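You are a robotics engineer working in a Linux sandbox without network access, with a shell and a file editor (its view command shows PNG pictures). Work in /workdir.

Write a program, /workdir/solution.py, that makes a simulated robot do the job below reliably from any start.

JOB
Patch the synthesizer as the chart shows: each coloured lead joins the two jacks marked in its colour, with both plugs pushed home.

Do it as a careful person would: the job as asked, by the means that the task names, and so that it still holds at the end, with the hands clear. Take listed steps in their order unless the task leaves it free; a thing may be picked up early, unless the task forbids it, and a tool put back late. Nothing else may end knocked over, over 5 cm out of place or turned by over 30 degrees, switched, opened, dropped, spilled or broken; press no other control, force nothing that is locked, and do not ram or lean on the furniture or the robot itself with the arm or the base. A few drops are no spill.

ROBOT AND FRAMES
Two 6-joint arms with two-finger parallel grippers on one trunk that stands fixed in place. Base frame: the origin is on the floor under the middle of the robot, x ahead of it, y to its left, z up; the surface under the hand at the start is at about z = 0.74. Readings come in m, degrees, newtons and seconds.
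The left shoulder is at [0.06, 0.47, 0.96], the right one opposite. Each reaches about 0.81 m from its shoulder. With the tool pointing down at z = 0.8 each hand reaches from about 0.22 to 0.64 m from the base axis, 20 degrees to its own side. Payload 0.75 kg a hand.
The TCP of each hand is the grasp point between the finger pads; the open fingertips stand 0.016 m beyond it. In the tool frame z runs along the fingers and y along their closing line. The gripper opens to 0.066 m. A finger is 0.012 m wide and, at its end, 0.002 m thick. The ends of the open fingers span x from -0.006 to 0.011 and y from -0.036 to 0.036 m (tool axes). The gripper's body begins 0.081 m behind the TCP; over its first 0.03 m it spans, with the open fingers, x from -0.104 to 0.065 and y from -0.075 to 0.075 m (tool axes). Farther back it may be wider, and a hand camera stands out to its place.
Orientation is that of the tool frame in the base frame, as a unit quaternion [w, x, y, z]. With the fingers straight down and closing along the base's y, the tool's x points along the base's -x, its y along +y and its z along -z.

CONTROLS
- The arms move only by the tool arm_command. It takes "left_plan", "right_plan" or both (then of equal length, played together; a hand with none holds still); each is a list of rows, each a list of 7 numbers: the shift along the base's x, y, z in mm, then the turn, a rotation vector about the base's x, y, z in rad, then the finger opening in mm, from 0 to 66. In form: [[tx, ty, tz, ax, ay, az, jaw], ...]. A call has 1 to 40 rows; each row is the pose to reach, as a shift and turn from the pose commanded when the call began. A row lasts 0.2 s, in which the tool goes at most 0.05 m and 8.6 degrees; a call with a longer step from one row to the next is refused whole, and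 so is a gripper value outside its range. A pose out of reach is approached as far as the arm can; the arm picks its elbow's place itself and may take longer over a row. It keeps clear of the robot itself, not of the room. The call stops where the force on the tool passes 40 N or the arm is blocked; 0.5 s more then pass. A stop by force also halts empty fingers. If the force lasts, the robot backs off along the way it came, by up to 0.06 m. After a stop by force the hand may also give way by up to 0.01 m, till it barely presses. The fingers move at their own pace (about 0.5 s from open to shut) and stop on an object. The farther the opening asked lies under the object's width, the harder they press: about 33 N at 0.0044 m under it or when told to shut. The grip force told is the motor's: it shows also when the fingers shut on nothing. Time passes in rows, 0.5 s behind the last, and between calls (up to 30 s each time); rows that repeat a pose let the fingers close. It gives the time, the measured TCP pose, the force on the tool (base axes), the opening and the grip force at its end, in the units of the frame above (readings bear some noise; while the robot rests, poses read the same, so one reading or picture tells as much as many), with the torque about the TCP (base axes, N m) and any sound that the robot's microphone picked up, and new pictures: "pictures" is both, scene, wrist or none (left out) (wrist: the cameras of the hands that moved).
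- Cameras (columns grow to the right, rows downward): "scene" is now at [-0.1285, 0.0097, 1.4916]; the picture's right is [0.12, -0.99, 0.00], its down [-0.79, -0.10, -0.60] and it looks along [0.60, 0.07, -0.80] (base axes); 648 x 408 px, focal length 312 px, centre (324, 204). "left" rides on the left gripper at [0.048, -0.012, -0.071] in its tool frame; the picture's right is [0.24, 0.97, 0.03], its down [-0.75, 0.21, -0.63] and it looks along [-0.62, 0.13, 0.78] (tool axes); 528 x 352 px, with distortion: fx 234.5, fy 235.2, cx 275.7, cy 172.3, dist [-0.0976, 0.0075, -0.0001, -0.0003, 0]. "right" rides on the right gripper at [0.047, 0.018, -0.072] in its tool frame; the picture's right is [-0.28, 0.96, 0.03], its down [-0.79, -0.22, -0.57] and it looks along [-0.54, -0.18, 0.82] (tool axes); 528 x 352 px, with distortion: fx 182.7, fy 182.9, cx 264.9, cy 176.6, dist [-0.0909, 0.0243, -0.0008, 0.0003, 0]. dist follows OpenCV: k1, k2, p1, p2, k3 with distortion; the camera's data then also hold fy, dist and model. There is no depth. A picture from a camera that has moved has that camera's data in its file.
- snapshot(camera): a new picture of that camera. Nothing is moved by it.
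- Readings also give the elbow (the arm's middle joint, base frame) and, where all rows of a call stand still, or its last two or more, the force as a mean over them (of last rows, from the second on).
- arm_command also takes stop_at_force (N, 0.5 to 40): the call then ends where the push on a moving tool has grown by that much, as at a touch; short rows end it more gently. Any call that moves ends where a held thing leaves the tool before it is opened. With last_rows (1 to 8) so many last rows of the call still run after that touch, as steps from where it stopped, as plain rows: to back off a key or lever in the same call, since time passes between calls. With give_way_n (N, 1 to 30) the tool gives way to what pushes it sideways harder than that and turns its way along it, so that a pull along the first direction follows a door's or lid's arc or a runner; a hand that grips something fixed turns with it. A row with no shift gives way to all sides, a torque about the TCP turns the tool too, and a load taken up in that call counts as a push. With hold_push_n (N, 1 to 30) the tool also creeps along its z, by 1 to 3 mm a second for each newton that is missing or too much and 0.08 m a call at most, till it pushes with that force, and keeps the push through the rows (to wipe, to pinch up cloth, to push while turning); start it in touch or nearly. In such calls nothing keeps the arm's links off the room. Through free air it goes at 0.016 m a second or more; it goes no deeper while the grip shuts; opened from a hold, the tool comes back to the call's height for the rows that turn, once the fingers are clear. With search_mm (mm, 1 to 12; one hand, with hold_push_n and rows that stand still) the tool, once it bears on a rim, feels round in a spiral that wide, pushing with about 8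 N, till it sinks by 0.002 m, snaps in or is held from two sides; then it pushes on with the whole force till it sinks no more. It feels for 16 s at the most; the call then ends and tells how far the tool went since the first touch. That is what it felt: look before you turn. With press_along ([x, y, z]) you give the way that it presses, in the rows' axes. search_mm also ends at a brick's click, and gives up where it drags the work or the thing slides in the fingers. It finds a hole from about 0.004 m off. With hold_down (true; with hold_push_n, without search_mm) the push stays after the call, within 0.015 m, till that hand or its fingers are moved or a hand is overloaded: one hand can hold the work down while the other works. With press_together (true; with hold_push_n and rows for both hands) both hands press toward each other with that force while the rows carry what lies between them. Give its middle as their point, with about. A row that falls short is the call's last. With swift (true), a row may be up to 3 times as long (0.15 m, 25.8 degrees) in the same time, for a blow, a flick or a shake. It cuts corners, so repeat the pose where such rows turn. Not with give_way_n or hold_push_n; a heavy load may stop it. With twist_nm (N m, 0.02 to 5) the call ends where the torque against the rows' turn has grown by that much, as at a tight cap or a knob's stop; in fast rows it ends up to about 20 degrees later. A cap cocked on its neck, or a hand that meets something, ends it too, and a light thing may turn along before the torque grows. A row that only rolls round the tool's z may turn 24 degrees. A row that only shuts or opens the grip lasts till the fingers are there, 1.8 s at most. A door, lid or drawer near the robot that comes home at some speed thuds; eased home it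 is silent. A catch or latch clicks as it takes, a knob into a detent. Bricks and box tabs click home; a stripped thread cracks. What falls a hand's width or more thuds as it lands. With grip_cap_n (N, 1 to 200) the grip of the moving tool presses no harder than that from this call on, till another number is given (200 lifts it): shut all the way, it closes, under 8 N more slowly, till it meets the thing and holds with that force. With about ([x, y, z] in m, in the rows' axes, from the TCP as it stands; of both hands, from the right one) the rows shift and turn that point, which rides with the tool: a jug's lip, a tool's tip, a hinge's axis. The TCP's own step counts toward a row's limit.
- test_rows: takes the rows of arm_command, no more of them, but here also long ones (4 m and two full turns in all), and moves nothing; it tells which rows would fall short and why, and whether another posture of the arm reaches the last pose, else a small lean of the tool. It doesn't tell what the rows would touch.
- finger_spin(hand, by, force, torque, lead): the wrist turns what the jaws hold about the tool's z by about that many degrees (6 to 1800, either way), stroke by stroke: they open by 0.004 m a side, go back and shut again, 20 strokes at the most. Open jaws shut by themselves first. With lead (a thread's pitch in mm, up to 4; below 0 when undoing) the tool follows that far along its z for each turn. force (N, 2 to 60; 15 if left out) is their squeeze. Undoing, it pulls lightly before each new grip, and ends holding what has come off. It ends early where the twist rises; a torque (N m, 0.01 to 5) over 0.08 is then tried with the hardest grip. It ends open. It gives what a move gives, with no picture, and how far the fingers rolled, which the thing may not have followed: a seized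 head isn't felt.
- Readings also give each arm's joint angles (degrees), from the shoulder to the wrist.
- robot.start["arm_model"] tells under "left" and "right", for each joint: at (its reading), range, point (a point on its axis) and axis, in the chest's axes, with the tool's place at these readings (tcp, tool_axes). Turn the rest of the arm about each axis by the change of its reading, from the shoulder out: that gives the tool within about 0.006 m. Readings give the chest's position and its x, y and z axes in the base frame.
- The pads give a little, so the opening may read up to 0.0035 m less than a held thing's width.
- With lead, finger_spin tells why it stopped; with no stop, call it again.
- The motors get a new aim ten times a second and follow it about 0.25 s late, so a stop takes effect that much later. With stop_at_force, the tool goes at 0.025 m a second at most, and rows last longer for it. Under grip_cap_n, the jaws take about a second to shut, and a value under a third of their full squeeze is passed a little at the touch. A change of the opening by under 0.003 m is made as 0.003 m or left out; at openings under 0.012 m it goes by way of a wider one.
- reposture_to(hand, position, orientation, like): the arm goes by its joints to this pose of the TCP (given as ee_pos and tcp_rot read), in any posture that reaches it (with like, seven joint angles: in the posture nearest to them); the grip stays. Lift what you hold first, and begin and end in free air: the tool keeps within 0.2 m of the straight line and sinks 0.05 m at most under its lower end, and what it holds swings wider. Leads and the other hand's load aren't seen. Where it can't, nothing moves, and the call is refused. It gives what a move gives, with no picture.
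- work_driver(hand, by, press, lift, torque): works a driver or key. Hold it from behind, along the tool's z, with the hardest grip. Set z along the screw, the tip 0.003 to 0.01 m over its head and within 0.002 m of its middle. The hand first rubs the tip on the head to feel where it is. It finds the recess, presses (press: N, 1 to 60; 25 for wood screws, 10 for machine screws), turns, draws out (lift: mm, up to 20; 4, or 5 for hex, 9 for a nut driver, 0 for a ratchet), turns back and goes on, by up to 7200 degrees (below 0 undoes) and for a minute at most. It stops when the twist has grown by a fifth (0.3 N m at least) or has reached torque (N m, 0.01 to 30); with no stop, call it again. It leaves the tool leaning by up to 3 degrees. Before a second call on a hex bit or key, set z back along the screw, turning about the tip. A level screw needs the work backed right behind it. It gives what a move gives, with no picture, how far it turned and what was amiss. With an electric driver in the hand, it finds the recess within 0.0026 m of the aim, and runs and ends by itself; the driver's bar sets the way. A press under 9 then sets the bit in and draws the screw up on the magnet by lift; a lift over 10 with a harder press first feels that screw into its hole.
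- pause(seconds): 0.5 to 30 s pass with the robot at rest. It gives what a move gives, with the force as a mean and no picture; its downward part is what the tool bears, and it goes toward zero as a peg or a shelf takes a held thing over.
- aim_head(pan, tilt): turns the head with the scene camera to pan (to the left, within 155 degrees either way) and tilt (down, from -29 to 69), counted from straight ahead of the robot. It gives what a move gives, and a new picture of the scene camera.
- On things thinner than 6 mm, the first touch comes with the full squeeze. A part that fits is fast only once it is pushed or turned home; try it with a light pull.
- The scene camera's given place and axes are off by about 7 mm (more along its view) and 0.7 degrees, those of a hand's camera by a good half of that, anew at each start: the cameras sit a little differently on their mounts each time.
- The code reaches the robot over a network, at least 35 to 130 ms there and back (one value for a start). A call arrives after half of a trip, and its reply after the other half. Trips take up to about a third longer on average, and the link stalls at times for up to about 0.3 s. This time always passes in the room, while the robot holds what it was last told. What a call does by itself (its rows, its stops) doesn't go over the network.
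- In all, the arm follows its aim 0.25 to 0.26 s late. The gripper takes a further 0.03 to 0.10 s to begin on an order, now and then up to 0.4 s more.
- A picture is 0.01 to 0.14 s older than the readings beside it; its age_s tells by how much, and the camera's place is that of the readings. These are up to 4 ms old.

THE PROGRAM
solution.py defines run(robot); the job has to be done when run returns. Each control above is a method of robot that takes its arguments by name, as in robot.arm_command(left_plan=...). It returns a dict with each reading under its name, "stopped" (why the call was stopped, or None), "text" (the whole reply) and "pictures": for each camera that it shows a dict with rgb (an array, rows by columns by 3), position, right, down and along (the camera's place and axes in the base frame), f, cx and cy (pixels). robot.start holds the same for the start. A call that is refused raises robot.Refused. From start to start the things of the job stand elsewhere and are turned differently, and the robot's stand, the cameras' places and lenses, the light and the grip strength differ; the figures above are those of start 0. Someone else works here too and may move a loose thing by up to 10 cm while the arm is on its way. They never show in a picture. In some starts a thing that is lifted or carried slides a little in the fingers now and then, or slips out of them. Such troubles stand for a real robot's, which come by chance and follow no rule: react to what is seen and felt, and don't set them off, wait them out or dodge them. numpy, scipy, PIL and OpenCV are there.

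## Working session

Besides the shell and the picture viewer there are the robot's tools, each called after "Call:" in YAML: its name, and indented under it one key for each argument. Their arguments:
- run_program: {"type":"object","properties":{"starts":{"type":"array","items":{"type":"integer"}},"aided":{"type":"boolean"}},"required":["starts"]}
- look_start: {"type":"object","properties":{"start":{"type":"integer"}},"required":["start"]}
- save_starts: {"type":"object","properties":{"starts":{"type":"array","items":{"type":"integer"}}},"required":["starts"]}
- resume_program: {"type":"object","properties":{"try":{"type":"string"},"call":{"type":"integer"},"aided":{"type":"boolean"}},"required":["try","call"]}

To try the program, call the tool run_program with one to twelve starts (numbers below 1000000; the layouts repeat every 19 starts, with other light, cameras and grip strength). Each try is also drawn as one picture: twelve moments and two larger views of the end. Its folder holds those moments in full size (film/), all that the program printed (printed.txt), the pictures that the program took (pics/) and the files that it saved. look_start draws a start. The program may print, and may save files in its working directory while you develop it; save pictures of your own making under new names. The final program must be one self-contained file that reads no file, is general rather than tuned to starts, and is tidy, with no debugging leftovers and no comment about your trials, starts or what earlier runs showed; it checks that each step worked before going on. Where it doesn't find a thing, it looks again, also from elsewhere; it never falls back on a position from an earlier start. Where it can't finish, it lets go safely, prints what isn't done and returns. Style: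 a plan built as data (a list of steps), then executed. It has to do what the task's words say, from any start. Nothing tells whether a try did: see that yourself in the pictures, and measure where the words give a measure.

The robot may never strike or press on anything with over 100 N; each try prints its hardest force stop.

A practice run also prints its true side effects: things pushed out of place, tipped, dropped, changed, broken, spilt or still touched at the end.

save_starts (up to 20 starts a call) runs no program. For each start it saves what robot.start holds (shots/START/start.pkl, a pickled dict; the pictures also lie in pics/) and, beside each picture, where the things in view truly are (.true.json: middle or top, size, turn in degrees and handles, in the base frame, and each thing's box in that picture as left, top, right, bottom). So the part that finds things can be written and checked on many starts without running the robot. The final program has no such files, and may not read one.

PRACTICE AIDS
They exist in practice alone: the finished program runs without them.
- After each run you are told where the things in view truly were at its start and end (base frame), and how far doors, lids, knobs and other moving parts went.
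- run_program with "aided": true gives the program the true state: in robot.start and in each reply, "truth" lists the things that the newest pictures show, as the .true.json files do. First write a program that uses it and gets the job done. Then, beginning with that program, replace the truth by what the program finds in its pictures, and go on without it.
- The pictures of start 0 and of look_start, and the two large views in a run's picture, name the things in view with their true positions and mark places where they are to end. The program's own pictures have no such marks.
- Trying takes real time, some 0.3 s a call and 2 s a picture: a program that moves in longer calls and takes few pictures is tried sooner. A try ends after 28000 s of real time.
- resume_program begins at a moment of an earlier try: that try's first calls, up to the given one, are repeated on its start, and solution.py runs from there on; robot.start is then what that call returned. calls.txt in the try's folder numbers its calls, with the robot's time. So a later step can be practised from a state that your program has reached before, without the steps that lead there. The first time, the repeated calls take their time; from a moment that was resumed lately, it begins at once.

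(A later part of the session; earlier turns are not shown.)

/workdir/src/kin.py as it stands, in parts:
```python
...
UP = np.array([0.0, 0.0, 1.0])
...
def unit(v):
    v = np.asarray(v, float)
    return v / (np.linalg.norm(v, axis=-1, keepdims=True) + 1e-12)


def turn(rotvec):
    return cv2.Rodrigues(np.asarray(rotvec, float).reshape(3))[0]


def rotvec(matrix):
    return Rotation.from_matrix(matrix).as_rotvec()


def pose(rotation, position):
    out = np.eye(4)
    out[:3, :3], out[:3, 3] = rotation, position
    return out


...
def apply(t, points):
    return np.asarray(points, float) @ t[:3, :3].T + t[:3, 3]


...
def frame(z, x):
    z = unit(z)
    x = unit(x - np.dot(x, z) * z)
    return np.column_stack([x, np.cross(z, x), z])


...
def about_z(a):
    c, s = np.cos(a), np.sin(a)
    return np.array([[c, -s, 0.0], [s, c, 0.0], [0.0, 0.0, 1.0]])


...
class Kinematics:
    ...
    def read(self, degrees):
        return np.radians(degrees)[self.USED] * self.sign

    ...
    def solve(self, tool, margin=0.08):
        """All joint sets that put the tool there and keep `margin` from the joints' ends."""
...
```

Call:
run_program:
  starts: [0]
  aided: true

```text
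start 0: the program ran to its end; ended at 26 s after 11 calls; force stops 0; side effects: none; picture: runs/003_start0/film.png
truly, at the start (base frame, m): red patch lead middle [0.455, -0.305, 0.743]; red plug middle [0.41, -0.213, 0.747], turned 5.0 degrees; red plug middle [0.47, -0.182, 0.747], turned 179.0 degrees; orange patch lead middle [0.455, 0.467, 0.743]; orange plug middle [0.398, 0.38, 0.747], turned -9.0 degrees; orange plug middle [0.447, 0.344, 0.747], turned 147.0 degrees; yellow patch lead middle [0.321, 0.441, 0.743]; yellow plug middle [0.33, 0.324, 0.747], turned -169.0 degrees; yellow plug middle [0.383, 0.348, 0.747], turned -158.0 degrees; green patch lead middle [0.613, 0.449, 0.743]; green plug middle [0.578, 0.348, 0.747], turned 162.0 degrees; green plug middle [0.593, 0.337, 0.747], turned 15.0 degrees; teal patch lead middle [0.677, 0.425, 0.743]; teal plug middle [0.637, 0.321, 0.747], turned 75.0 degrees; teal plug middle [0.688, 0.31, 0.747], turned 171.0 degrees; blue patch lead middle [0.501, -0.273, 0.745]
truly, at the end (base frame, m): red patch lead middle [0.455, -0.305, 0.743]; red plug middle [0.41, -0.213, 0.747], turned 5.0 degrees; red plug middle [0.47, -0.182, 0.747], turned 179.0 degrees; orange patch lead middle [0.455, 0.467, 0.743]; orange plug middle [0.398, 0.38, 0.747], turned -9.0 degrees; orange plug middle [0.447, 0.344, 0.747], turned 147.0 degrees; yellow patch lead middle [0.321, 0.441, 0.743]; yellow plug middle [0.33, 0.324, 0.747], turned -169.0 degrees; yellow plug middle [0.383, 0.348, 0.747], turned -158.0 degrees; green patch lead middle [0.613, 0.449, 0.743]; green plug middle [0.578, 0.348, 0.747], turned 162.0 degrees; green plug middle [0.593, 0.337, 0.747], turned 15.0 degrees; teal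 patch lead middle [0.677, 0.425, 0.743]; teal plug middle [0.637, 0.321, 0.747], turned 75.0 degrees; teal plug middle [0.688, 0.31, 0.747], turned 171.0 degrees; blue patch lead middle [0.501, -0.273, 0.745]
0]
3 snapshot  t=4.7 real=3.3 None
taken dict_keys(['stopped', 'text', 'taken', 'truth', 'pictures'])
4 arm_command  t=8.4 real=6.0 None
    left err mm [-6.4  3.8 -0.2] deg [-0.1861 -0.1762 -0.1327] q [-39.  26.  84.  -0.  70.   1.] F [-5.8, 5.2, 0.2] open 0.0659 0.0
time: 8.4
left_ee_pos: [0.4236, 0.1738, 0.8998]
left_tcp_rot: [0.002, 0.343, 0.939, -0.001]
left_force: [-5.8, 5.2, 0.2]
left_moment: [0.06, 0.03, -0.09]
left_opening: 0.0659
left_grip_force: 0.0
left_joint angles: [39.2, 26.3, 0.0, 83.7, 0.0, 69.8, -1.0]
left_elbow: [0.2051, 0.3518, 1.2021]
right_ee_pos: [0.4018, -0.5492, 1.1528]
right_tcp_rot: [0.256, 0.082, 0.963, -0.011]
right_force: [5.1, 1.6, 3.7]
right_moment: [0.02, 0.16, -0.1]
right_opening: 0.0659
right_grip_force: 0.1
right_joint angles: [-15.3, -18.8, 0.0, 96.6, 4.1, 72.9, -5.8]
right_elbow: [0.0211, -0.4589, 1.263]
left joints allow a turn about the tool's z of: [170.0, -170.0]
chest position: [0.0002, -0.0001, 0.9599]
chest axes: [[1.0, 0.0, 0.0], [0.0, 1.0, 0.0], [0.0, 0.0, 1.0]]
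head pan, tilt: [5.1, 50.0]
5 arm_command  t=9.7 real=7.0 None
    left err mm [-0.3  0.3 -1.1] deg [ 0.137  -0.2937 -0.2403] q [-39.  28.  82.   0.  71.   1.] F [-5.9, 5.1, 0.1] open 0.0 23.8
6 arm_command  t=11.5 real=8.4 None
    left err mm [ 2.2 -0.4 -0.1] deg [ 0.9167 -0.4584 -0.2292] q [-49.  38.  68.   1.  75. -49.] F [-5.9, 8.1, 0.1] open 0.0659 0.1
7 arm_command  t=13.2 real=9.8 None
    left err mm [  2.3  -0.5 -10.8] deg [0.5532 1.1775 0.1482] q [-52.  30.  84.  30.  51. -67.] F [6.5, -8.2, -3.0] open 0.0659 0.1
8 arm_command  t=17.1 real=12.3 None
    left err mm [-1.4 -2.8 13.4] deg [-1.2963  2.7547  0.8102] q [-24.  10. 130.  -3.  42.  68.] F [6.3, -2.5, -3.4] open 0.0659 0.1
9 arm_command  t=18.7 real=13.4 None
    left err mm [-1.6  3.1 -5.8] deg [ 0.4052  0.7294 -0.3242] q [-29.  -1. 104.  -0.  78.  61.] F [0.6, 0.5, -3.0] open 0.0659 0.1
10 arm_command  t=23.1 real=16.8 None
    left err mm [ 2.7 -0.9  4.5] deg [ 2.9787 -0.3437 -0.3437] q [-51.  34.  61.   2.  88. -51.] F [-7.0, 9.9, -2.7] open 0.0138 0.0
    right err mm [ 0.6 -2.4  1.3] deg [ 0.5208  0.5147 -0.4625] q [ 31.  11. 100.  62.  53. -91.] F [1.1, 0.4, 3.5] open 0.0659 0.1
11 arm_command  t=26.4 real=19.5 None
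    left err mm [ -0.9  -2.7 -10.2] deg [0.9723 2.2688 0.8103] q [-50.  34.  63.  -1.  85.  39.] F [8.1, -10.8, 0.9] open 0.0138 0.1
    right err mm [ 0.3  0.2 -0.2] deg [ 0.0376  0.0379 -0.0722] q [ 31.  11. 100.  62.  53. -91.] F [0.7, -1.0, 3.6] open 0.0659 0.0
```

```bash
cd /workdir; ls -R runs | tail -80
```

```text
runs:
002_start1
003_start0

runs/002_start1:
pics

runs/002_start1/pics:
000_left.json
000_left.png
000_right.json
000_right.png
000_scene.json
000_scene.png

runs/003_start0:
calls.txt
film
film.png
log.pkl
pics
printed.txt
solution.py

runs/003_start0/film:
00_0s.png
01_5s.png
02_5s.png
03_5s.png
04_8s.png
05_8s.png
06_17s.png
07_17s.png
08_23s.png
09_26s.png
10_26s.png
11_26s.png

runs/003_start0/pics:
000_left.json
000_left.png
000_right.json
000_right.png
000_scene.json
000_scene.png
002_scene.json
002_scene.png
003_scene.json
003_scene.png
004_left.json
004_left.png
004_scene.json
004_scene.png
005_left.json
005_left.png
006_left.json
006_left.png
007_left.json
007_left.png
008_left.json
008_left.png
011_left.json
011_left.png
011_right.json
011_right.png
011_scene.json
011_scene.png
012_left.json
012_left.png
012_right.json
012_right.png
012_scene.json
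012_scene.png
```

```bash
cd /workdir && cat > mont.py <<'E'
import sys,cv2,numpy as np
# mont.py out cols scale files...
out,cols,s=sys.argv[1],int(sys.argv[2]),float(sys.argv[3])
ims=[]
for f in sys.argv[4:]:
    im=cv2.imread(f)
    if 'scene' in f: im=im[20:372,60:588]
    im=cv2.resize(im,None,fx=s,fy=s,interpolation=cv2.INTER_CUBIC)
    cv2.putText(im,f.split('/')[-1],(5,15),0,0.5,(0,255,255),1)
    ims.append(im)
while len(ims)%cols: ims.append(ims[0]*0)
cv2.imwrite(out,np.vstack([np.hstack(ims[i:i+cols]) for i in range(0,len(ims),cols)]))
E
P=runs/003_start0/pics; python3 mont.py v/a.png 2 1.8 $P/004_left.png $P/005_left.png $P/006_left.png $P/007_left.png;  python3 mont.py v/b.png 2 1.8 $P/008_left.png $P/011_right.png $P/012_right.png $P/012_scene.png; cat runs/003_start0/calls.txt | cut -c1-200
```

```text
1 3.6 s arm_command
2 4.7 s aim_head
3 4.8 s snapshot
4 8.4 s arm_command
5 9.7 s arm_command
6 11.5 s arm_command
7 13.2 s arm_command
8 17.1 s arm_command
9 18.7 s arm_command
10 23.1 s arm_command
11 26.4 s arm_command
```

View /workdir/v/a.png

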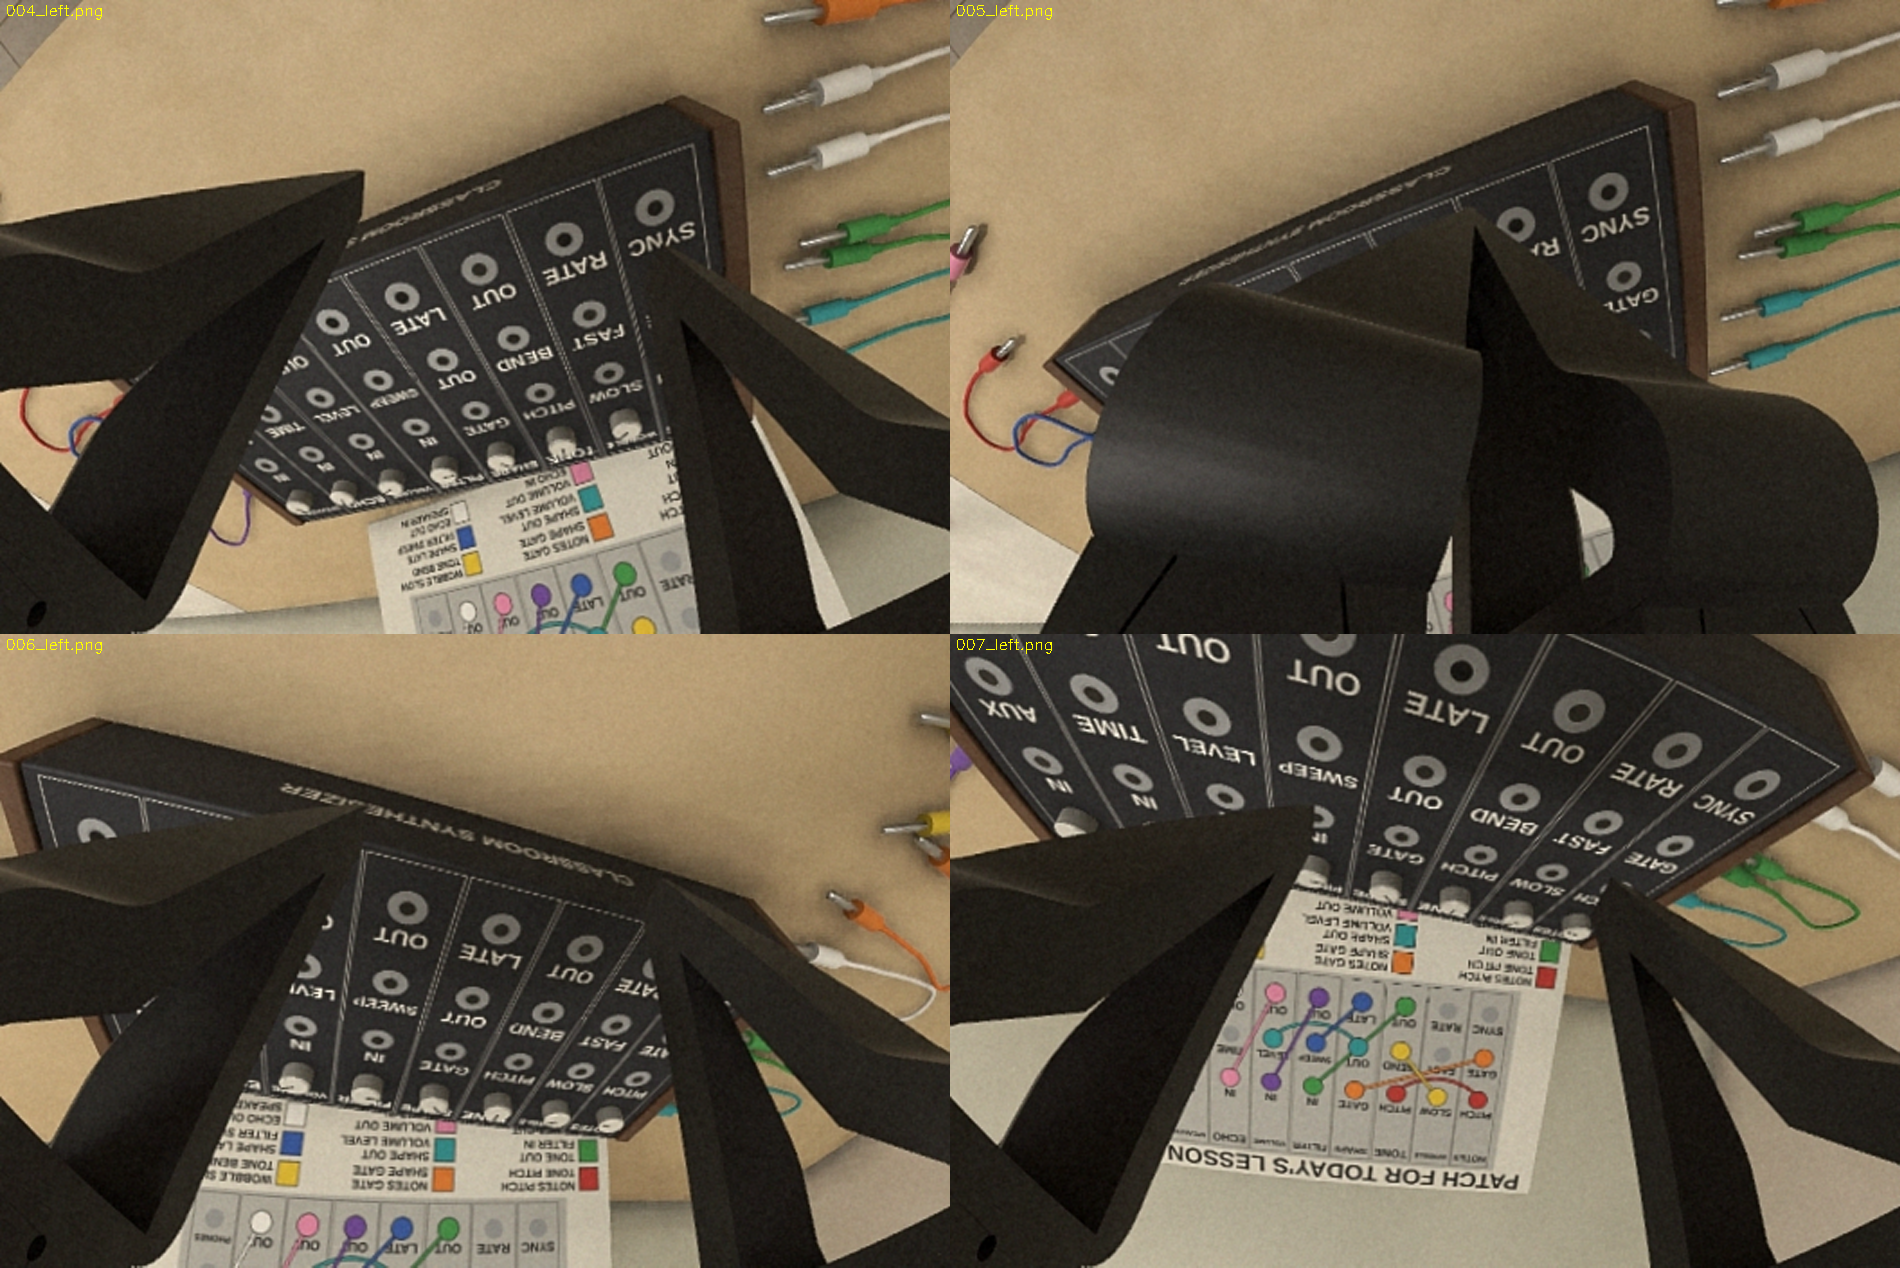

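View /workdir/v/b.png

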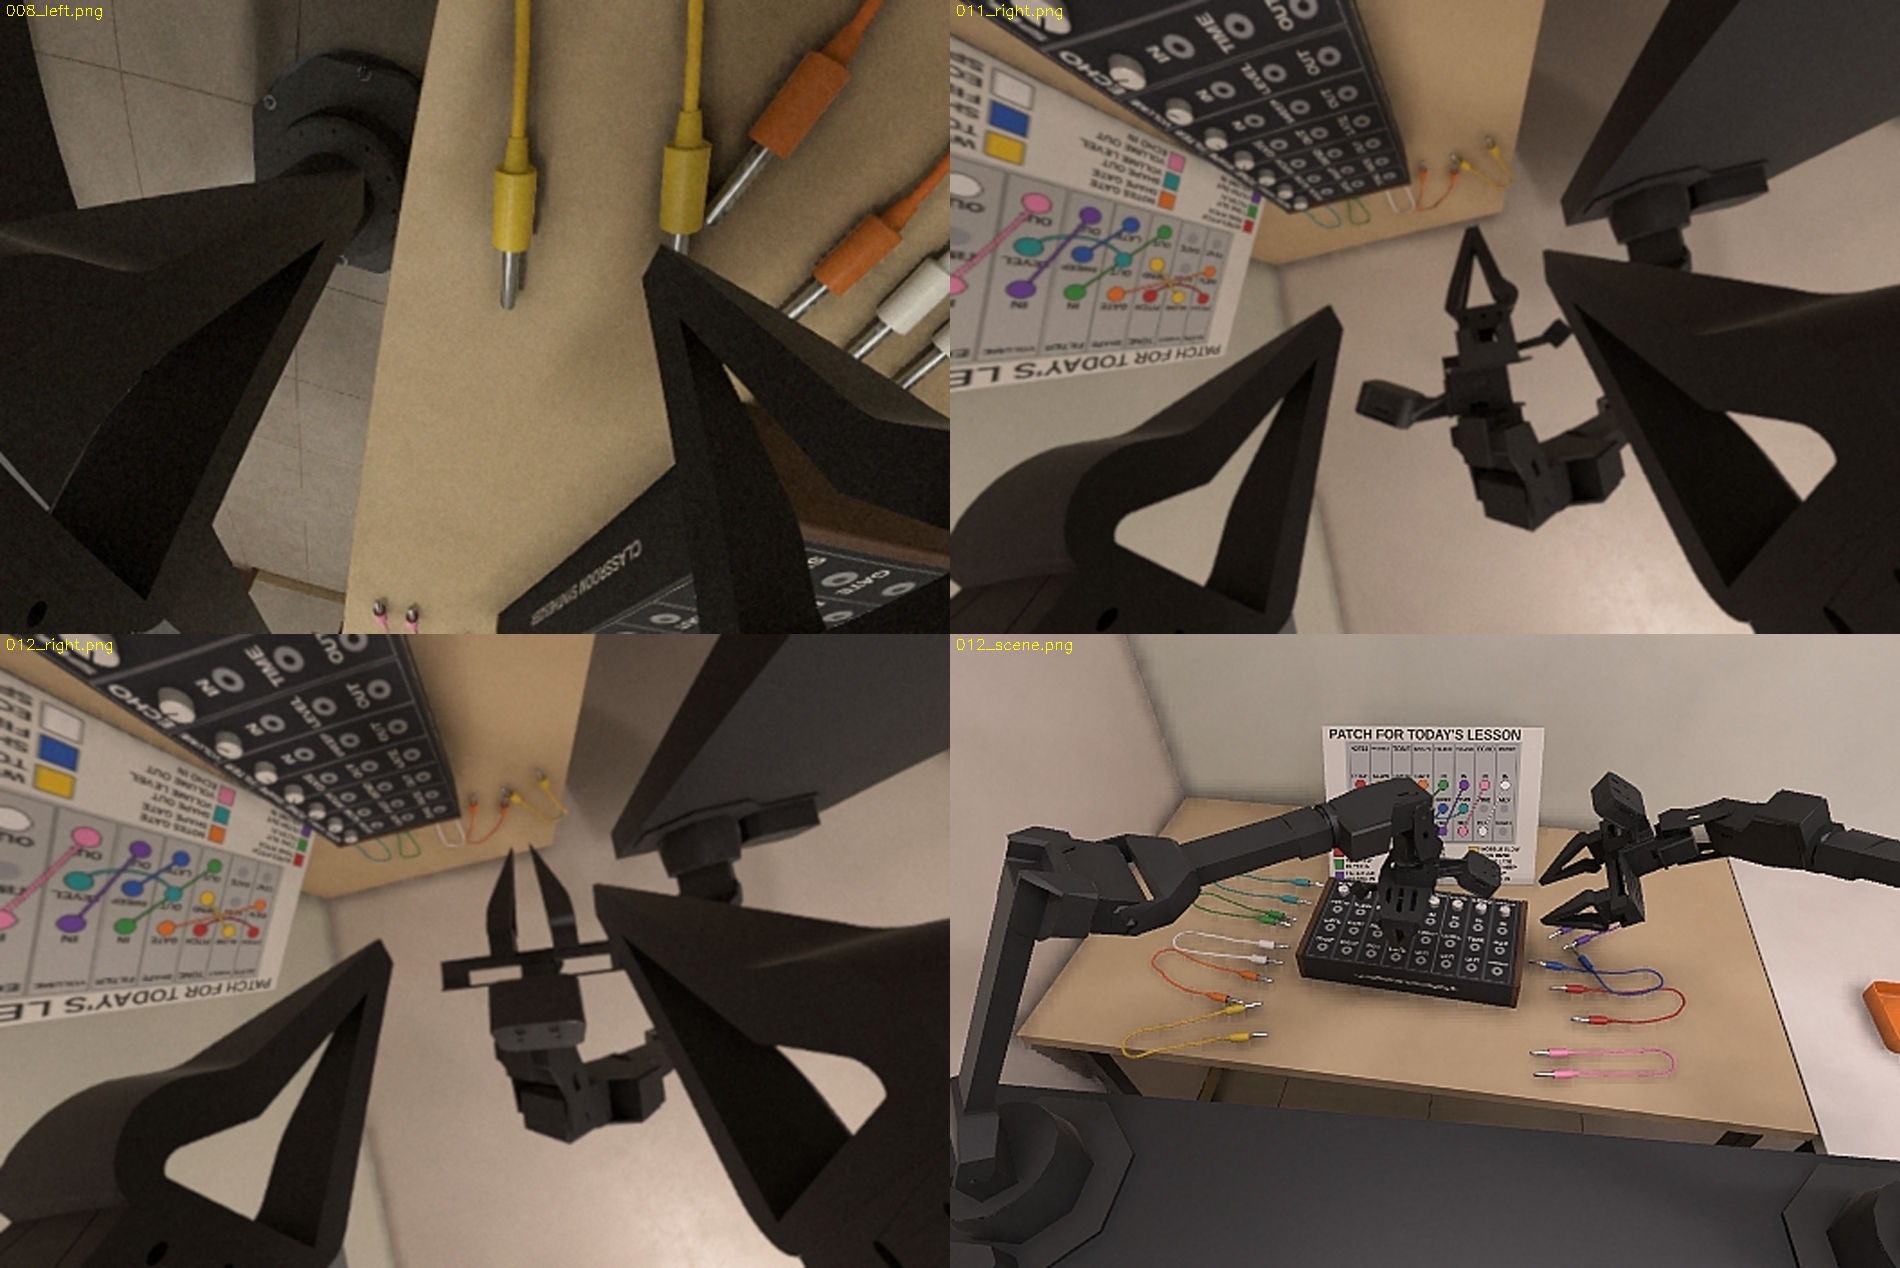

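```bash
cd /workdir && cat > src/cam.py <<'E'


class View:
    """A picture with its lens and its camera's pose."""

    def __init__(self, picture, place=None):
        self.picture, self.rgb = picture, picture["rgb"]
        self.f = np.array([picture["f"], picture.get("fy", picture["f"])], float)
        self.centre = np.array([picture["cx"], picture["cy"]], float) - 0.5
        self.dist = np.array(picture.get("dist", np.zeros(5)), float)
        self.told = pose(frame(picture["along"], np.array(picture["right"])), picture["position"])
        self.place = self.told if place is None else place

    def at(self, place):
        return View(self.picture, place)

    @property
    def eye(self):
        return self.place[:3, 3]

    def bend(self, x, y):
        k1, k2, p1, p2, k3 = self.dist
        r2 = np.minimum(x * x + y * y, 3.0)
        gain = 1 + r2 * (k1 + r2 * (k2 + r2 * k3))
        return gain, 2 * p1 * x * y + p2 * (r2 + 2 * x * x), p1 * (r2 + 2 * y * y) + 2 * p2 * x * y

    def depth(self, points):
        return (np.asarray(points) - self.eye) @ self.place[:3, 2]

    def project(self, points):
        p = (np.asarray(points, float) - self.eye) @ self.place[:3, :3]
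        z = np.maximum(p[..., 2], 1e-4)
        x, y = np.clip(p[..., 0] / z, -20, 20), np.clip(p[..., 1] / z, -20, 20)
        gain, dx, dy = self.bend(x, y)
        return np.stack([x * gain + dx, y * gain + dy], -1) * self.f + self.centre

    def rays(self, pixels):
        n = (np.asarray(pixels, float) - self.centre) / self.f
        x, y = n[..., 0], n[..., 1]
        for _ in range(12):
            gain, dx, dy = self.bend(x, y)
            x, y = (n[..., 0] - dx) / gain, (n[..., 1] - dy) / gain
        return unit(np.stack([x, y, np.ones_like(x)], -1)) @ self.place[:3, :3].T

    def on_plane(self, pixels, point, normal=UP):
        rays = self.rays(pixels)
        return self.eye + rays * (np.dot(point - self.eye, normal) / (rays @ normal))[..., None]

    def inside(self, pixels, margin=2):
        h, w = self.rgb.shape[:2]
        return np.all((pixels > margin) & (pixels < np.array([w, h]) - 1 - margin), axis=-1)


def sample(image, pixels, outside=0):
    """Bilinear values of an image at an array of (column, row) places."""
    flat = np.asarray(pixels, np.float32).reshape(-1, 2)
    padded = np.concatenate([flat, np.zeros((-len(flat) % 256, 2), np.float32)]).reshape(-1, 256, 2)
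    if not len(flat):
        return np.zeros(pixels.shape[:-1] + image.shape[2:], image.dtype)
    values = cv2.remap(image, padded, None, cv2.INTER_LINEAR, borderValue=(outside,) * 4)
    return values.reshape((-1,) + image.shape[2:])[:len(flat)].reshape(pixels.shape[:-1] + image.shape[2:])
E
cat > dev.py <<'E'
import pickle,glob,os,sys
def load(*names):
    src=''.join(open(f'/workdir/src/{n}.py').read() for n in names)
    open('/tmp/_all.py','w').write(src)
    exec(compile(src,'/tmp/_all.py','exec'),sys._getframe(1).f_globals)
import numpy as np,cv2
from scipy.spatial.transform import Rotation
np.set_printoptions(precision=4,suppress=True,linewidth=200)
def toolof(r,h):
    w=list(r[h+'_tcp_rot']);T=np.eye(4);T[:3,:3]=Rotation.from_quat(w[1:]+w[:1]).as_matrix();T[:3,3]=r[h+'_ee_pos'];return T
def rundir(n): return glob.glob(f'/workdir/runs/{int(n):03d}_*')[0]
def log(n): return pickle.load(open(rundir(n)+'/log.pkl','rb'))
def save(name,rgb): cv2.imwrite('/workdir/v/'+name+'.png',np.ascontiguousarray(rgb[...,::-1]) if rgb.ndim==3 else rgb)
E
cat > t.py <<'E'
from dev import *; load('kin','cam')
L=log(3)
outs=[]
for i,ax in ((9,0),(10,1)):
    r=L[i][3]; v=View(r['pictures']['right']); T=toolof(r,'left')
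    a,z=np.meshgrid(np.arange(-130,100,1/3),np.arange(-230,40,1/3))
    P=np.zeros(a.shape+(3,));P[...,ax]=a;P[...,2]=z
    im=sample(v.rgb,v.project(apply(T,P/1000))); im=(255*(im/255)**.5).astype(np.uint8)
    for k in range(-120,100,20): im[:,(k+130)*3]=(255,0,0) if k==0 else (0,200,200)
    for k in range(-220,40,20): im[(k+230)*3]=(255,0,0) if k==0 else (0,200,200)
    outs.append(im)
save('a',np.hstack(outs))
E
python3 t.py
```

```text
(no output)
```

View /workdir/v/a.png

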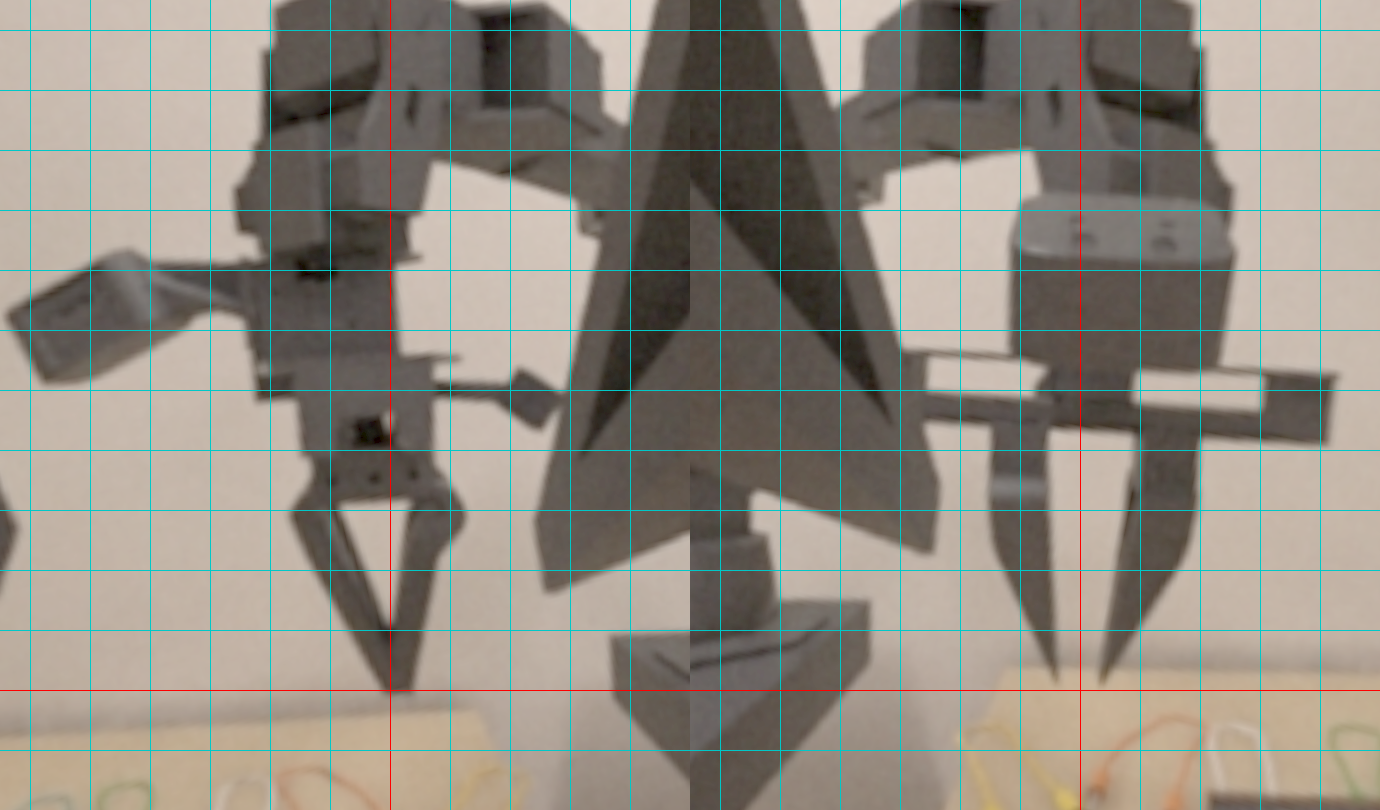

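```bash
cd /workdir && cat > t.py <<'E'
from dev import *; load('kin','cam')
L=log(3)
# hand labelled rings (1.8x montage)  (col,row)
A={(0,2):(655,207),(1,2):(564,239),(2,2):(479,269),(3,2):(401,296),(4,2):(332,321),(1,1):(588,314),(2,1):(512,338),(3,1):(442,360),(4,1):(378,380),(5,1):(320,398),(1,0):(609,373),(2,0):(540,392),(3,0):(475,411),(4,0):(416,427),(5,0):(362,441),(6,0):(312,454),(7,0):(267,465)}
v=View(L[3][3]['pictures']['left'])
ij=np.array(list(A));px=(np.array(list(A.values()))+.5)/1.8-.5
def pts(ratio): return np.c_[(1-ij[:,1])*.04*ratio,(3.5-ij[:,0])*.04,0*ij[:,0]]
def res(x): return (v.project(apply(pose(turn(x[:3]),x[3:6]),pts(x[6])))-px).ravel()
s=least_squares(res,[0,0,0,.52,.09,.79,1]);print(s.x,np.degrees(s.x[:3]),np.abs(s.fun).max())
T=pose(turn(s.x[:3]),s.x[3:6])
y,x=np.meshgrid(np.arange(200,-200,-1/3),np.arange(140,-100,-1/3))
P=np.stack([x,y,0*x],-1)/1000
im=sample(v.rgb,v.project(apply(T,P)))
sv=View(L[2][3]['pictures']['scene'])
im2=sample(sv.rgb,sv.project(P+[.52,.09,.79]))
for i in (im,im2):
  i[::60,::3]=(255,0,0);i[::3,::60]=(255,0,0)
save('a',np.vstack([im,im2]))
E
python3 t.py
```

```text
[-0.0593 -0.026  -0.0753  0.5077  0.0754  0.8176  1.1036] [-3.3993 -1.491  -4.317 ] 0.5830856405249847
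```

View /workdir/v/a.png

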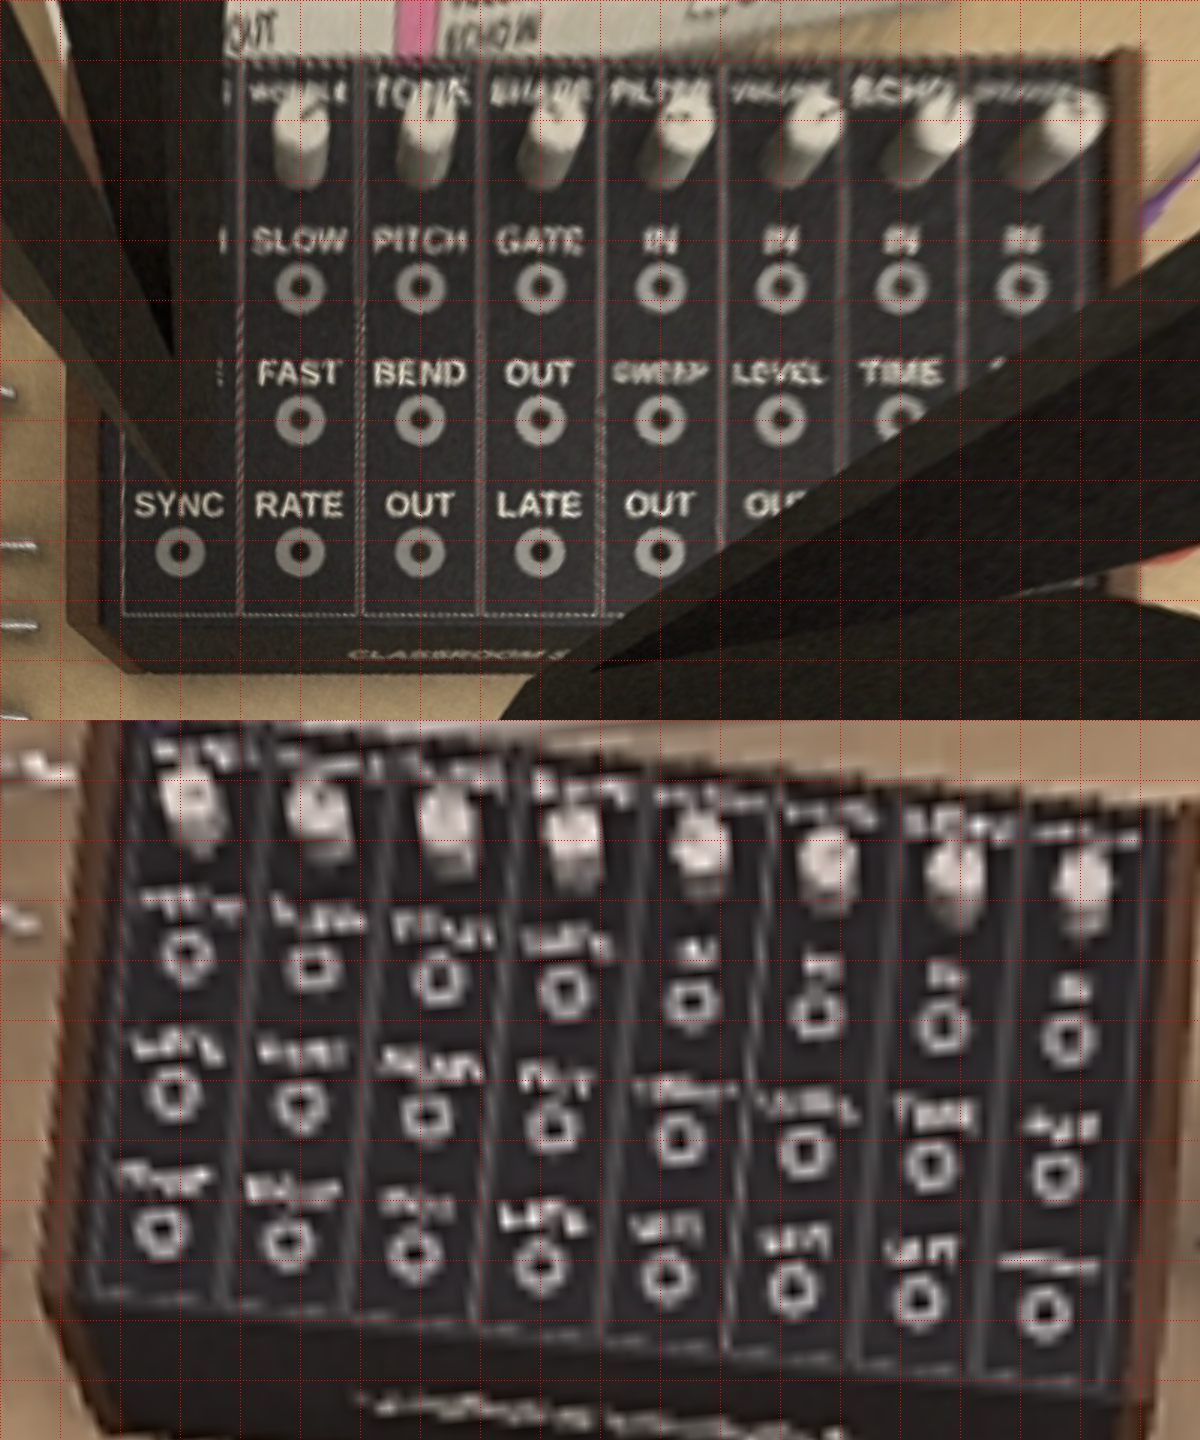

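```bash
cd /workdir && cat > t.py <<'E'
from dev import *; load('kin','cam')
L=log(3)
for n,tag,kw,r in L:
    t=r.get('truth')
    t=t['things'] if isinstance(t,dict) else t
    print(n,len(t),[x['name'] for x in t if x['name'].split()[0] not in ('red','orange','yellow','green','teal')])
    for x in t:
        if 'plug' not in x['name'] and 'lead' not in x['name']: print(x)
E
python3 t.py
```

```text
arm_command 16 ['blue patch lead']
aim_head 16 ['blue patch lead']
snapshot 16 ['blue patch lead']
arm_command 16 ['blue patch lead', 'blue plug']
arm_command 16 ['blue patch lead']
arm_command 16 ['blue patch lead']
arm_command 16 ['blue patch lead', 'blue plug']
arm_command 16 ['blue patch lead', 'blue plug']
arm_command 16 ['blue patch lead', 'blue plug']
arm_command 16 ['blue patch lead']
arm_command 16 ['blue patch lead']
```

```bash
cd /workdir && cat > src/panel.py <<'E'


# The synthesizer's own frame: origin amid the jacks on the panel's face, x toward the knobs, y to the left.
# Its measures are nominal; the size factor of this one is found with its place.
COLUMNS, ROWS = 8, 3
JACKS = np.array([[(1 - row) * 0.044, (3.5 - column) * 0.040, 0.0]
                  for row in range(ROWS) for column in range(COLUMNS)])
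KNOBS = JACKS[:COLUMNS] + [0.042, 0.0, 0.0]
RING_INNER, RING_OUTER = 0.0036, 0.0082
CASE_FRONT, CASE_BACK, CASE_SIDE, CASE_HEIGHT = -0.070, 0.123, 0.178, 0.060
ROUGH_TABLE = 0.745


def grey(rgb):
    return cv2.cvtColor(rgb, cv2.COLOR_RGB2GRAY).astype(np.float32)


def sheet(xs, ys, z=0.0):
    x, y = np.meshgrid(xs, ys, indexing="ij")
    return np.stack([x, y, np.full_like(x, z)], -1)


def ring_shade(radius, soft):
    return (np.clip((radius - RING_INNER) / soft + 0.5, 0, 1) * np.clip((RING_OUTER - radius) / soft + 0.5, 0, 1))


def panel_shade(points):
    """How bright the synthesizer and the table round it look from above, at points of its frame."""
    x, y = points[..., 0], points[..., 1]
    out = np.where((x > CASE_FRONT - 0.035) & (x < CASE_BACK) & (np.abs(y) < CASE_SIDE), 0.0, 0.7)
    for jack in JACKS:
        out += 0.9 * ring_shade(np.hypot(x - jack[0], y - jack[1]), 0.002)
        out += 0.5 * ((np.abs(x - jack[0] - 0.016) < 0.004) & (np.abs(y - jack[1]) < 0.013))
    for knob in KNOBS:
        out += np.hypot((x - knob[0] - 0.01) / 1.5, y - knob[1]) < 0.009
    return out.astype(np.float32)


def find_panel(view):
    """Rough pose and size factor of the panel in a picture from the head, and how well it matched."""
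    step = 0.003
    xs, ys = np.arange(0.15, 0.95, step), np.arange(-0.5, 0.6, step)
    height = ROUGH_TABLE + CASE_HEIGHT
    top = sample(grey(view.rgb), view.project(sheet(xs, ys, height)))

    def detail(image):
        return cv2.GaussianBlur(image, (0, 0), 1.0) - 0.7 * cv2.GaussianBlur(image, (0, 0), 5.0)

    top = detail(top)
    fine = np.arange(-0.32, 0.32, 0.0015)
    drawing = cv2.GaussianBlur(panel_shade(sheet(fine, fine)), (0, 0), 1.0)
    patch = sheet(np.arange(-40, 46) * step, np.arange(-68, 69) * step)

    def match(yaw, size):
        local = (patch @ about_z(yaw) / size - fine[0]) / 0.0015
        score = cv2.matchTemplate(top, detail(sample(drawing, local[..., 1::-1])), cv2.TM_CCOEFF_NORMED)
        i, j = np.unravel_index(np.argmax(score), score.shape)
        return score[i, j], yaw, size, xs[i + 40], ys[j + 68]

    best = max(match(yaw, size) for yaw in np.radians(np.arange(-39, 40, 3)) for size in (0.92, 0.97, 1.02, 1.07, 1.12))
    best = max(match(best[1] + a, best[2] + b) for a in (-0.018, 0, 0.018) for b in (-0.017, 0, 0.017))
    return pose(about_z(best[1]), [best[3], best[4], height]), best[2], best[0]


def peak_offsets(score, i, j):
    def offset(a, b, c):
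        return np.clip(0.5 * (a - c) / np.minimum(a - 2 * b + c, -1e-6), -1, 1)
    return (offset(score[i - 1, j], score[i, j], score[i + 1, j]),
            offset(score[i, j - 1], score[i, j], score[i, j + 1]))


def ring_candidates(view, panel, size, reach, least):
    """Pixels of the things that look like jack rings, were the panel where it is thought to be."""
    step = 0.001
    xs = np.arange(-0.056 - reach, 0.056 + reach, step)
    ys = np.arange(-0.152 - reach, 0.152 + reach, step)
    points = apply(panel, sheet(xs, ys) * size)
    top = sample(view.rgb.min(axis=2).astype(np.float32), view.project(points), 30)
    near = np.arange(-11, 12) * step
    ring = ring_shade(np.linalg.norm(sheet(near, near), axis=-1), 0.002).astype(np.float32)
    ring -= ring.mean()
    ring /= np.linalg.norm(ring)
    spread = cv2.blur(top * top, ring.shape) - cv2.blur(top, ring.shape) ** 2
    score = cv2.filter2D(top, -1, ring) / np.sqrt((np.maximum(spread, 0) + 20) * ring.size)
    peaks = (score >= cv2.dilate(score, np.ones((9, 9)))) & (score > least)
    i, j = np.nonzero(peaks[1:-1, 1:-1])
    i, j = i + 1, j + 1
    di, dj = peak_offsets(score, i, j)
    found = apply(panel, np.column_stack([xs[i] + di * step, ys[j] + dj * step, 0 * di]) * size)
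    return view.project(found), score[i, j]


def nudged(place, change):
    return pose(turn(change[:3]) @ place[:3, :3], place[:3, 3] + change[3:6])


def fit_camera(view, points, pixels, doubt, noise=0.5):
    """The camera pose that shows the points at the pixels, held to the view's own pose by `doubt` (rad, m)."""
    weight = np.repeat(1.0 / np.asarray(doubt), 3)
    seen = view.rays(pixels) @ view.place[:3, :3]
    change, gain = np.zeros(6), view.f[0] / noise
    for _ in range(5):
        place = nudged(view.place, change)
        rays, arms = seen @ place[:3, :3].T, points - place[:3, 3]
        length = np.linalg.norm(arms, axis=1)
        arms = arms / length[:, None]
        by_turn = np.cross(np.eye(3)[None], rays[:, None]).transpose(0, 2, 1)
        by_shift = (np.eye(3) - arms[:, :, None] * arms[:, None, :]) / length[:, None, None]
        slope = np.concatenate([by_turn, by_shift], axis=2).reshape(-1, 6) * gain
        firmness = slope.T @ slope + np.diag(weight ** 2)
        change = change - np.linalg.solve(firmness, slope.T @ (rays - arms).ravel() * gain + weight ** 2 * change)
    return view.at(nudged(view.place, change)), float(np.sum((change * weight) ** 2)), np.linalg.inv(firmness)


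def pair_rings(view, jacks, pixels, limit):
    """Which jack each ring is: (jack numbers, ring numbers) of those less than `limit` apart on the panel."""
    gaps = np.linalg.norm(jacks[:, None] - view.on_plane(pixels, jacks[0])[None], axis=2)
    which = np.nonzero(gaps.min(axis=1) < limit)[0]
    return which, gaps.argmin(axis=1)[which]


def sight_panel(view, panel, size, doubt):
    """Set a view right by the jack rings it shows: (view, jack numbers, their pixels), or None."""
    jacks = apply(panel, JACKS * size)
    distance = np.linalg.norm(jacks - view.eye, axis=1)
    reach = min(0.07, 3 * np.hypot(doubt[1], doubt[0] * distance.mean()))
    pixels, scores = ring_candidates(view, panel, size, reach, 0.55)
    if len(pixels) < 2:
        return None
    spots = view.on_plane(pixels, jacks[0])
    best = None
    for seed in np.argsort(-scores + np.linalg.norm(spots - view.eye, axis=1))[:5]:
        for jack in np.nonzero(np.linalg.norm(jacks - spots[seed], axis=1) < reach)[0]:
            which, rings = np.array([jack]), np.array([seed])
            for radius, limit in ((0.07, 0.012), (0.13, 0.008), (0.5, 0.005), (0.5, 0.0025)):
                trial, strain, _ = fit_camera(view, jacks[which], pixels[rings], doubt, 1.0)
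                which, rings = pair_rings(trial, jacks, pixels, limit)
                near = np.linalg.norm(jacks[which] - jacks[jack], axis=1) < radius
                which, rings = which[near], rings[near]
            merit = 8 * np.sum(scores[rings] - 0.4) - 0.5 * strain
            if len(which) >= 2 and (best is None or merit > best[0]):
                best = merit, trial
    if best is None:
        return None
    trial = best[1]
    pixels, _ = ring_candidates(trial, panel, size, 0.005, 0.68)
    if len(pixels) < 2:
        return None
    which, rings = pair_rings(trial, jacks, pixels, 0.004)
    while len(which) >= 2:
        trial = fit_camera(view, jacks[which], pixels[rings], doubt)[0]
        misses = np.linalg.norm(trial.project(jacks[which]) - pixels[rings], axis=1)
        if misses.max() < 1.0:
            return trial, which, pixels[rings]
        which, rings = np.delete(which, misses.argmax()), np.delete(rings, misses.argmax())
    return None
E
cat > t.py <<'E'
from dev import *; load('kin','cam','panel')
for s in range(19):
    d=pickle.load(open(f'shots/{s}/start.pkl','rb'));v=View(d['pictures']['scene'])
    t=time.time();P,size,sc=find_panel(v)
    r=sight_panel(v,P,size,(0.01,0.01))
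    pl=[t['size'][2] for t in __import__('json').load(open(f'shots/{s}/pics/000_scene.true.json'))['things'] if 'size' in t][0]
    print(s,P[:3,3],np.degrees(rotvec(P[:3,:3])[2]).round(1),round(size,3),pl,round(sc,2),r and len(r[1]),round(time.time()-t,1))
L=log(3)
P,size,sc=find_panel(View(L[2][3]['pictures']['scene']))
for n,tag,kw,r in L[3:]:
    for h,p in r['pictures'].items():
        v=View(p);t=time.time();o=sight_panel(v,P,size,(0.06,0.012))
        print(h,o and (len(o[1]),(o[0].eye-v.eye)*1000,np.degrees(rotvec(o[0].place[:3,:3]@v.place[:3,:3].T)),np.abs(o[0].project(apply(P,JACKS[o[1]]*size))-o[2]).mean()),time.time()-t)
E
python3 t.py
```

```text
0 [0.507 0.085 0.805] -5.0 1.037 0.067 0.72 24 0.4
1 [0.408 0.04  0.805] -6.0 1.053 0.069 0.8 24 0.4
2 [0.459 0.16  0.805] 4.0 1.137 0.073 0.7 24 0.4
3 [0.483 0.034 0.805] -14.0 1.103 0.07 0.78 24 0.4
4 [0.471 0.022 0.805] -3.0 1.137 0.073 0.79 23 0.4
5 [0.372 0.025 0.805] 14.0 0.953 0.064 0.83 24 0.4
6 [0.441 0.037 0.805] 1.0 1.103 0.071 0.84 24 0.4
7 [0.402 0.097 0.805] 9.0 1.053 0.069 0.85 24 0.4
8 [0.423 0.109 0.805] -9.0 0.953 0.063 0.81 24 0.4
9 [0.435 0.088 0.805] -5.0 0.97 0.066 0.79 24 0.4
10 [0.384 0.025 0.805] -4.0 1.087 0.071 0.83 24 0.3
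11 [0.36  0.046 0.805] 2.0 1.103 0.072 0.8 24 0.4
12 [ 0.411 -0.017  0.805] -13.0 1.087 0.07 0.79 24 0.3
13 [0.447 0.079 0.805] 2.0 0.97 0.064 0.81 24 0.4
14 [0.48  0.019 0.805] -4.0 1.02 0.066 0.82 24 0.4
15 [0.357 0.133 0.805] -14.0 0.937 0.063 0.82 24 0.4
16 [0.426 0.031 0.805] 10.0 1.003 0.068 0.82 24 0.4
17 [0.456 0.094 0.805] 1.0 1.053 0.067 0.83 24 0.4
18 [0.438 0.172 0.805] 10.0 1.037 0.066 0.83 24 0.4
scene (22, array([-6.947 ,  2.9525,  0.6376]), array([-0.2444, -0.2625,  0.1392]), np.float64(0.045700967834059594)) 0.1233067512512207
left (17, array([-0.3528,  5.0389,  3.5662]), array([ 3.5853,  1.3241, -0.5415]), np.float64(0.03764697411221404)) 0.09964823722839355
left (3, array([-0.5236,  6.9076,  5.015 ]), array([ 2.9122,  1.3187, -0.5102]), np.float64(0.07298543663431663)) 0.07224035263061523
left (13, array([2.3109, 7.3581, 0.984 ]), array([ 3.7389,  0.9305, -0.5628]), np.float64(0.030271559858986254)) 0.09074044227600098
left (18, array([6.2649, 7.7109, 1.4941]), array([3.8954, 0.3603, 0.7449]), np.float64(0.05673236689873917)) 0.07453656196594238
left (4, array([-4.9162,  5.3265,  3.2591]), array([ 2.1785,  2.1349, -1.0982]), np.float64(0.07863225329826662)) 0.07028484344482422
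scene (21, array([-6.7348,  2.6205,  0.9922]), array([-0.2319, -0.2377,  0.1585]), np.float64(0.040165134571774765)) 0.1195831298828125
right (21, array([-5.2561, -1.6561,  1.8946]), array([-1.6428, -2.3933,  0.0512]), np.float64(0.06197410334732433)) 0.1247704029083252
left (8, array([1.2467, 6.3111, 0.5253]), array([ 3.8787,  0.5788, -0.1106]), np.float64(0.1546517468677342)) 0.09566664695739746
scene (21, array([-6.6588,  2.6291,  1.114 ]), array([-0.2346, -0.2295,  0.1612]), np.float64(0.040170978297252545)) 0.11662483215332031
right (21, array([-4.8852, -1.446 ,  1.5131]), array([-1.5692, -2.3227,  0.0425]), np.float64(0.05214507750766187)) 0.1262824535369873
left (12, array([-2.2756,  4.4052,  4.1438]), array([ 3.7418,  0.4631, -0.252 ]), np.float64(0.05415610114618493)) 0.09739279747009277
```

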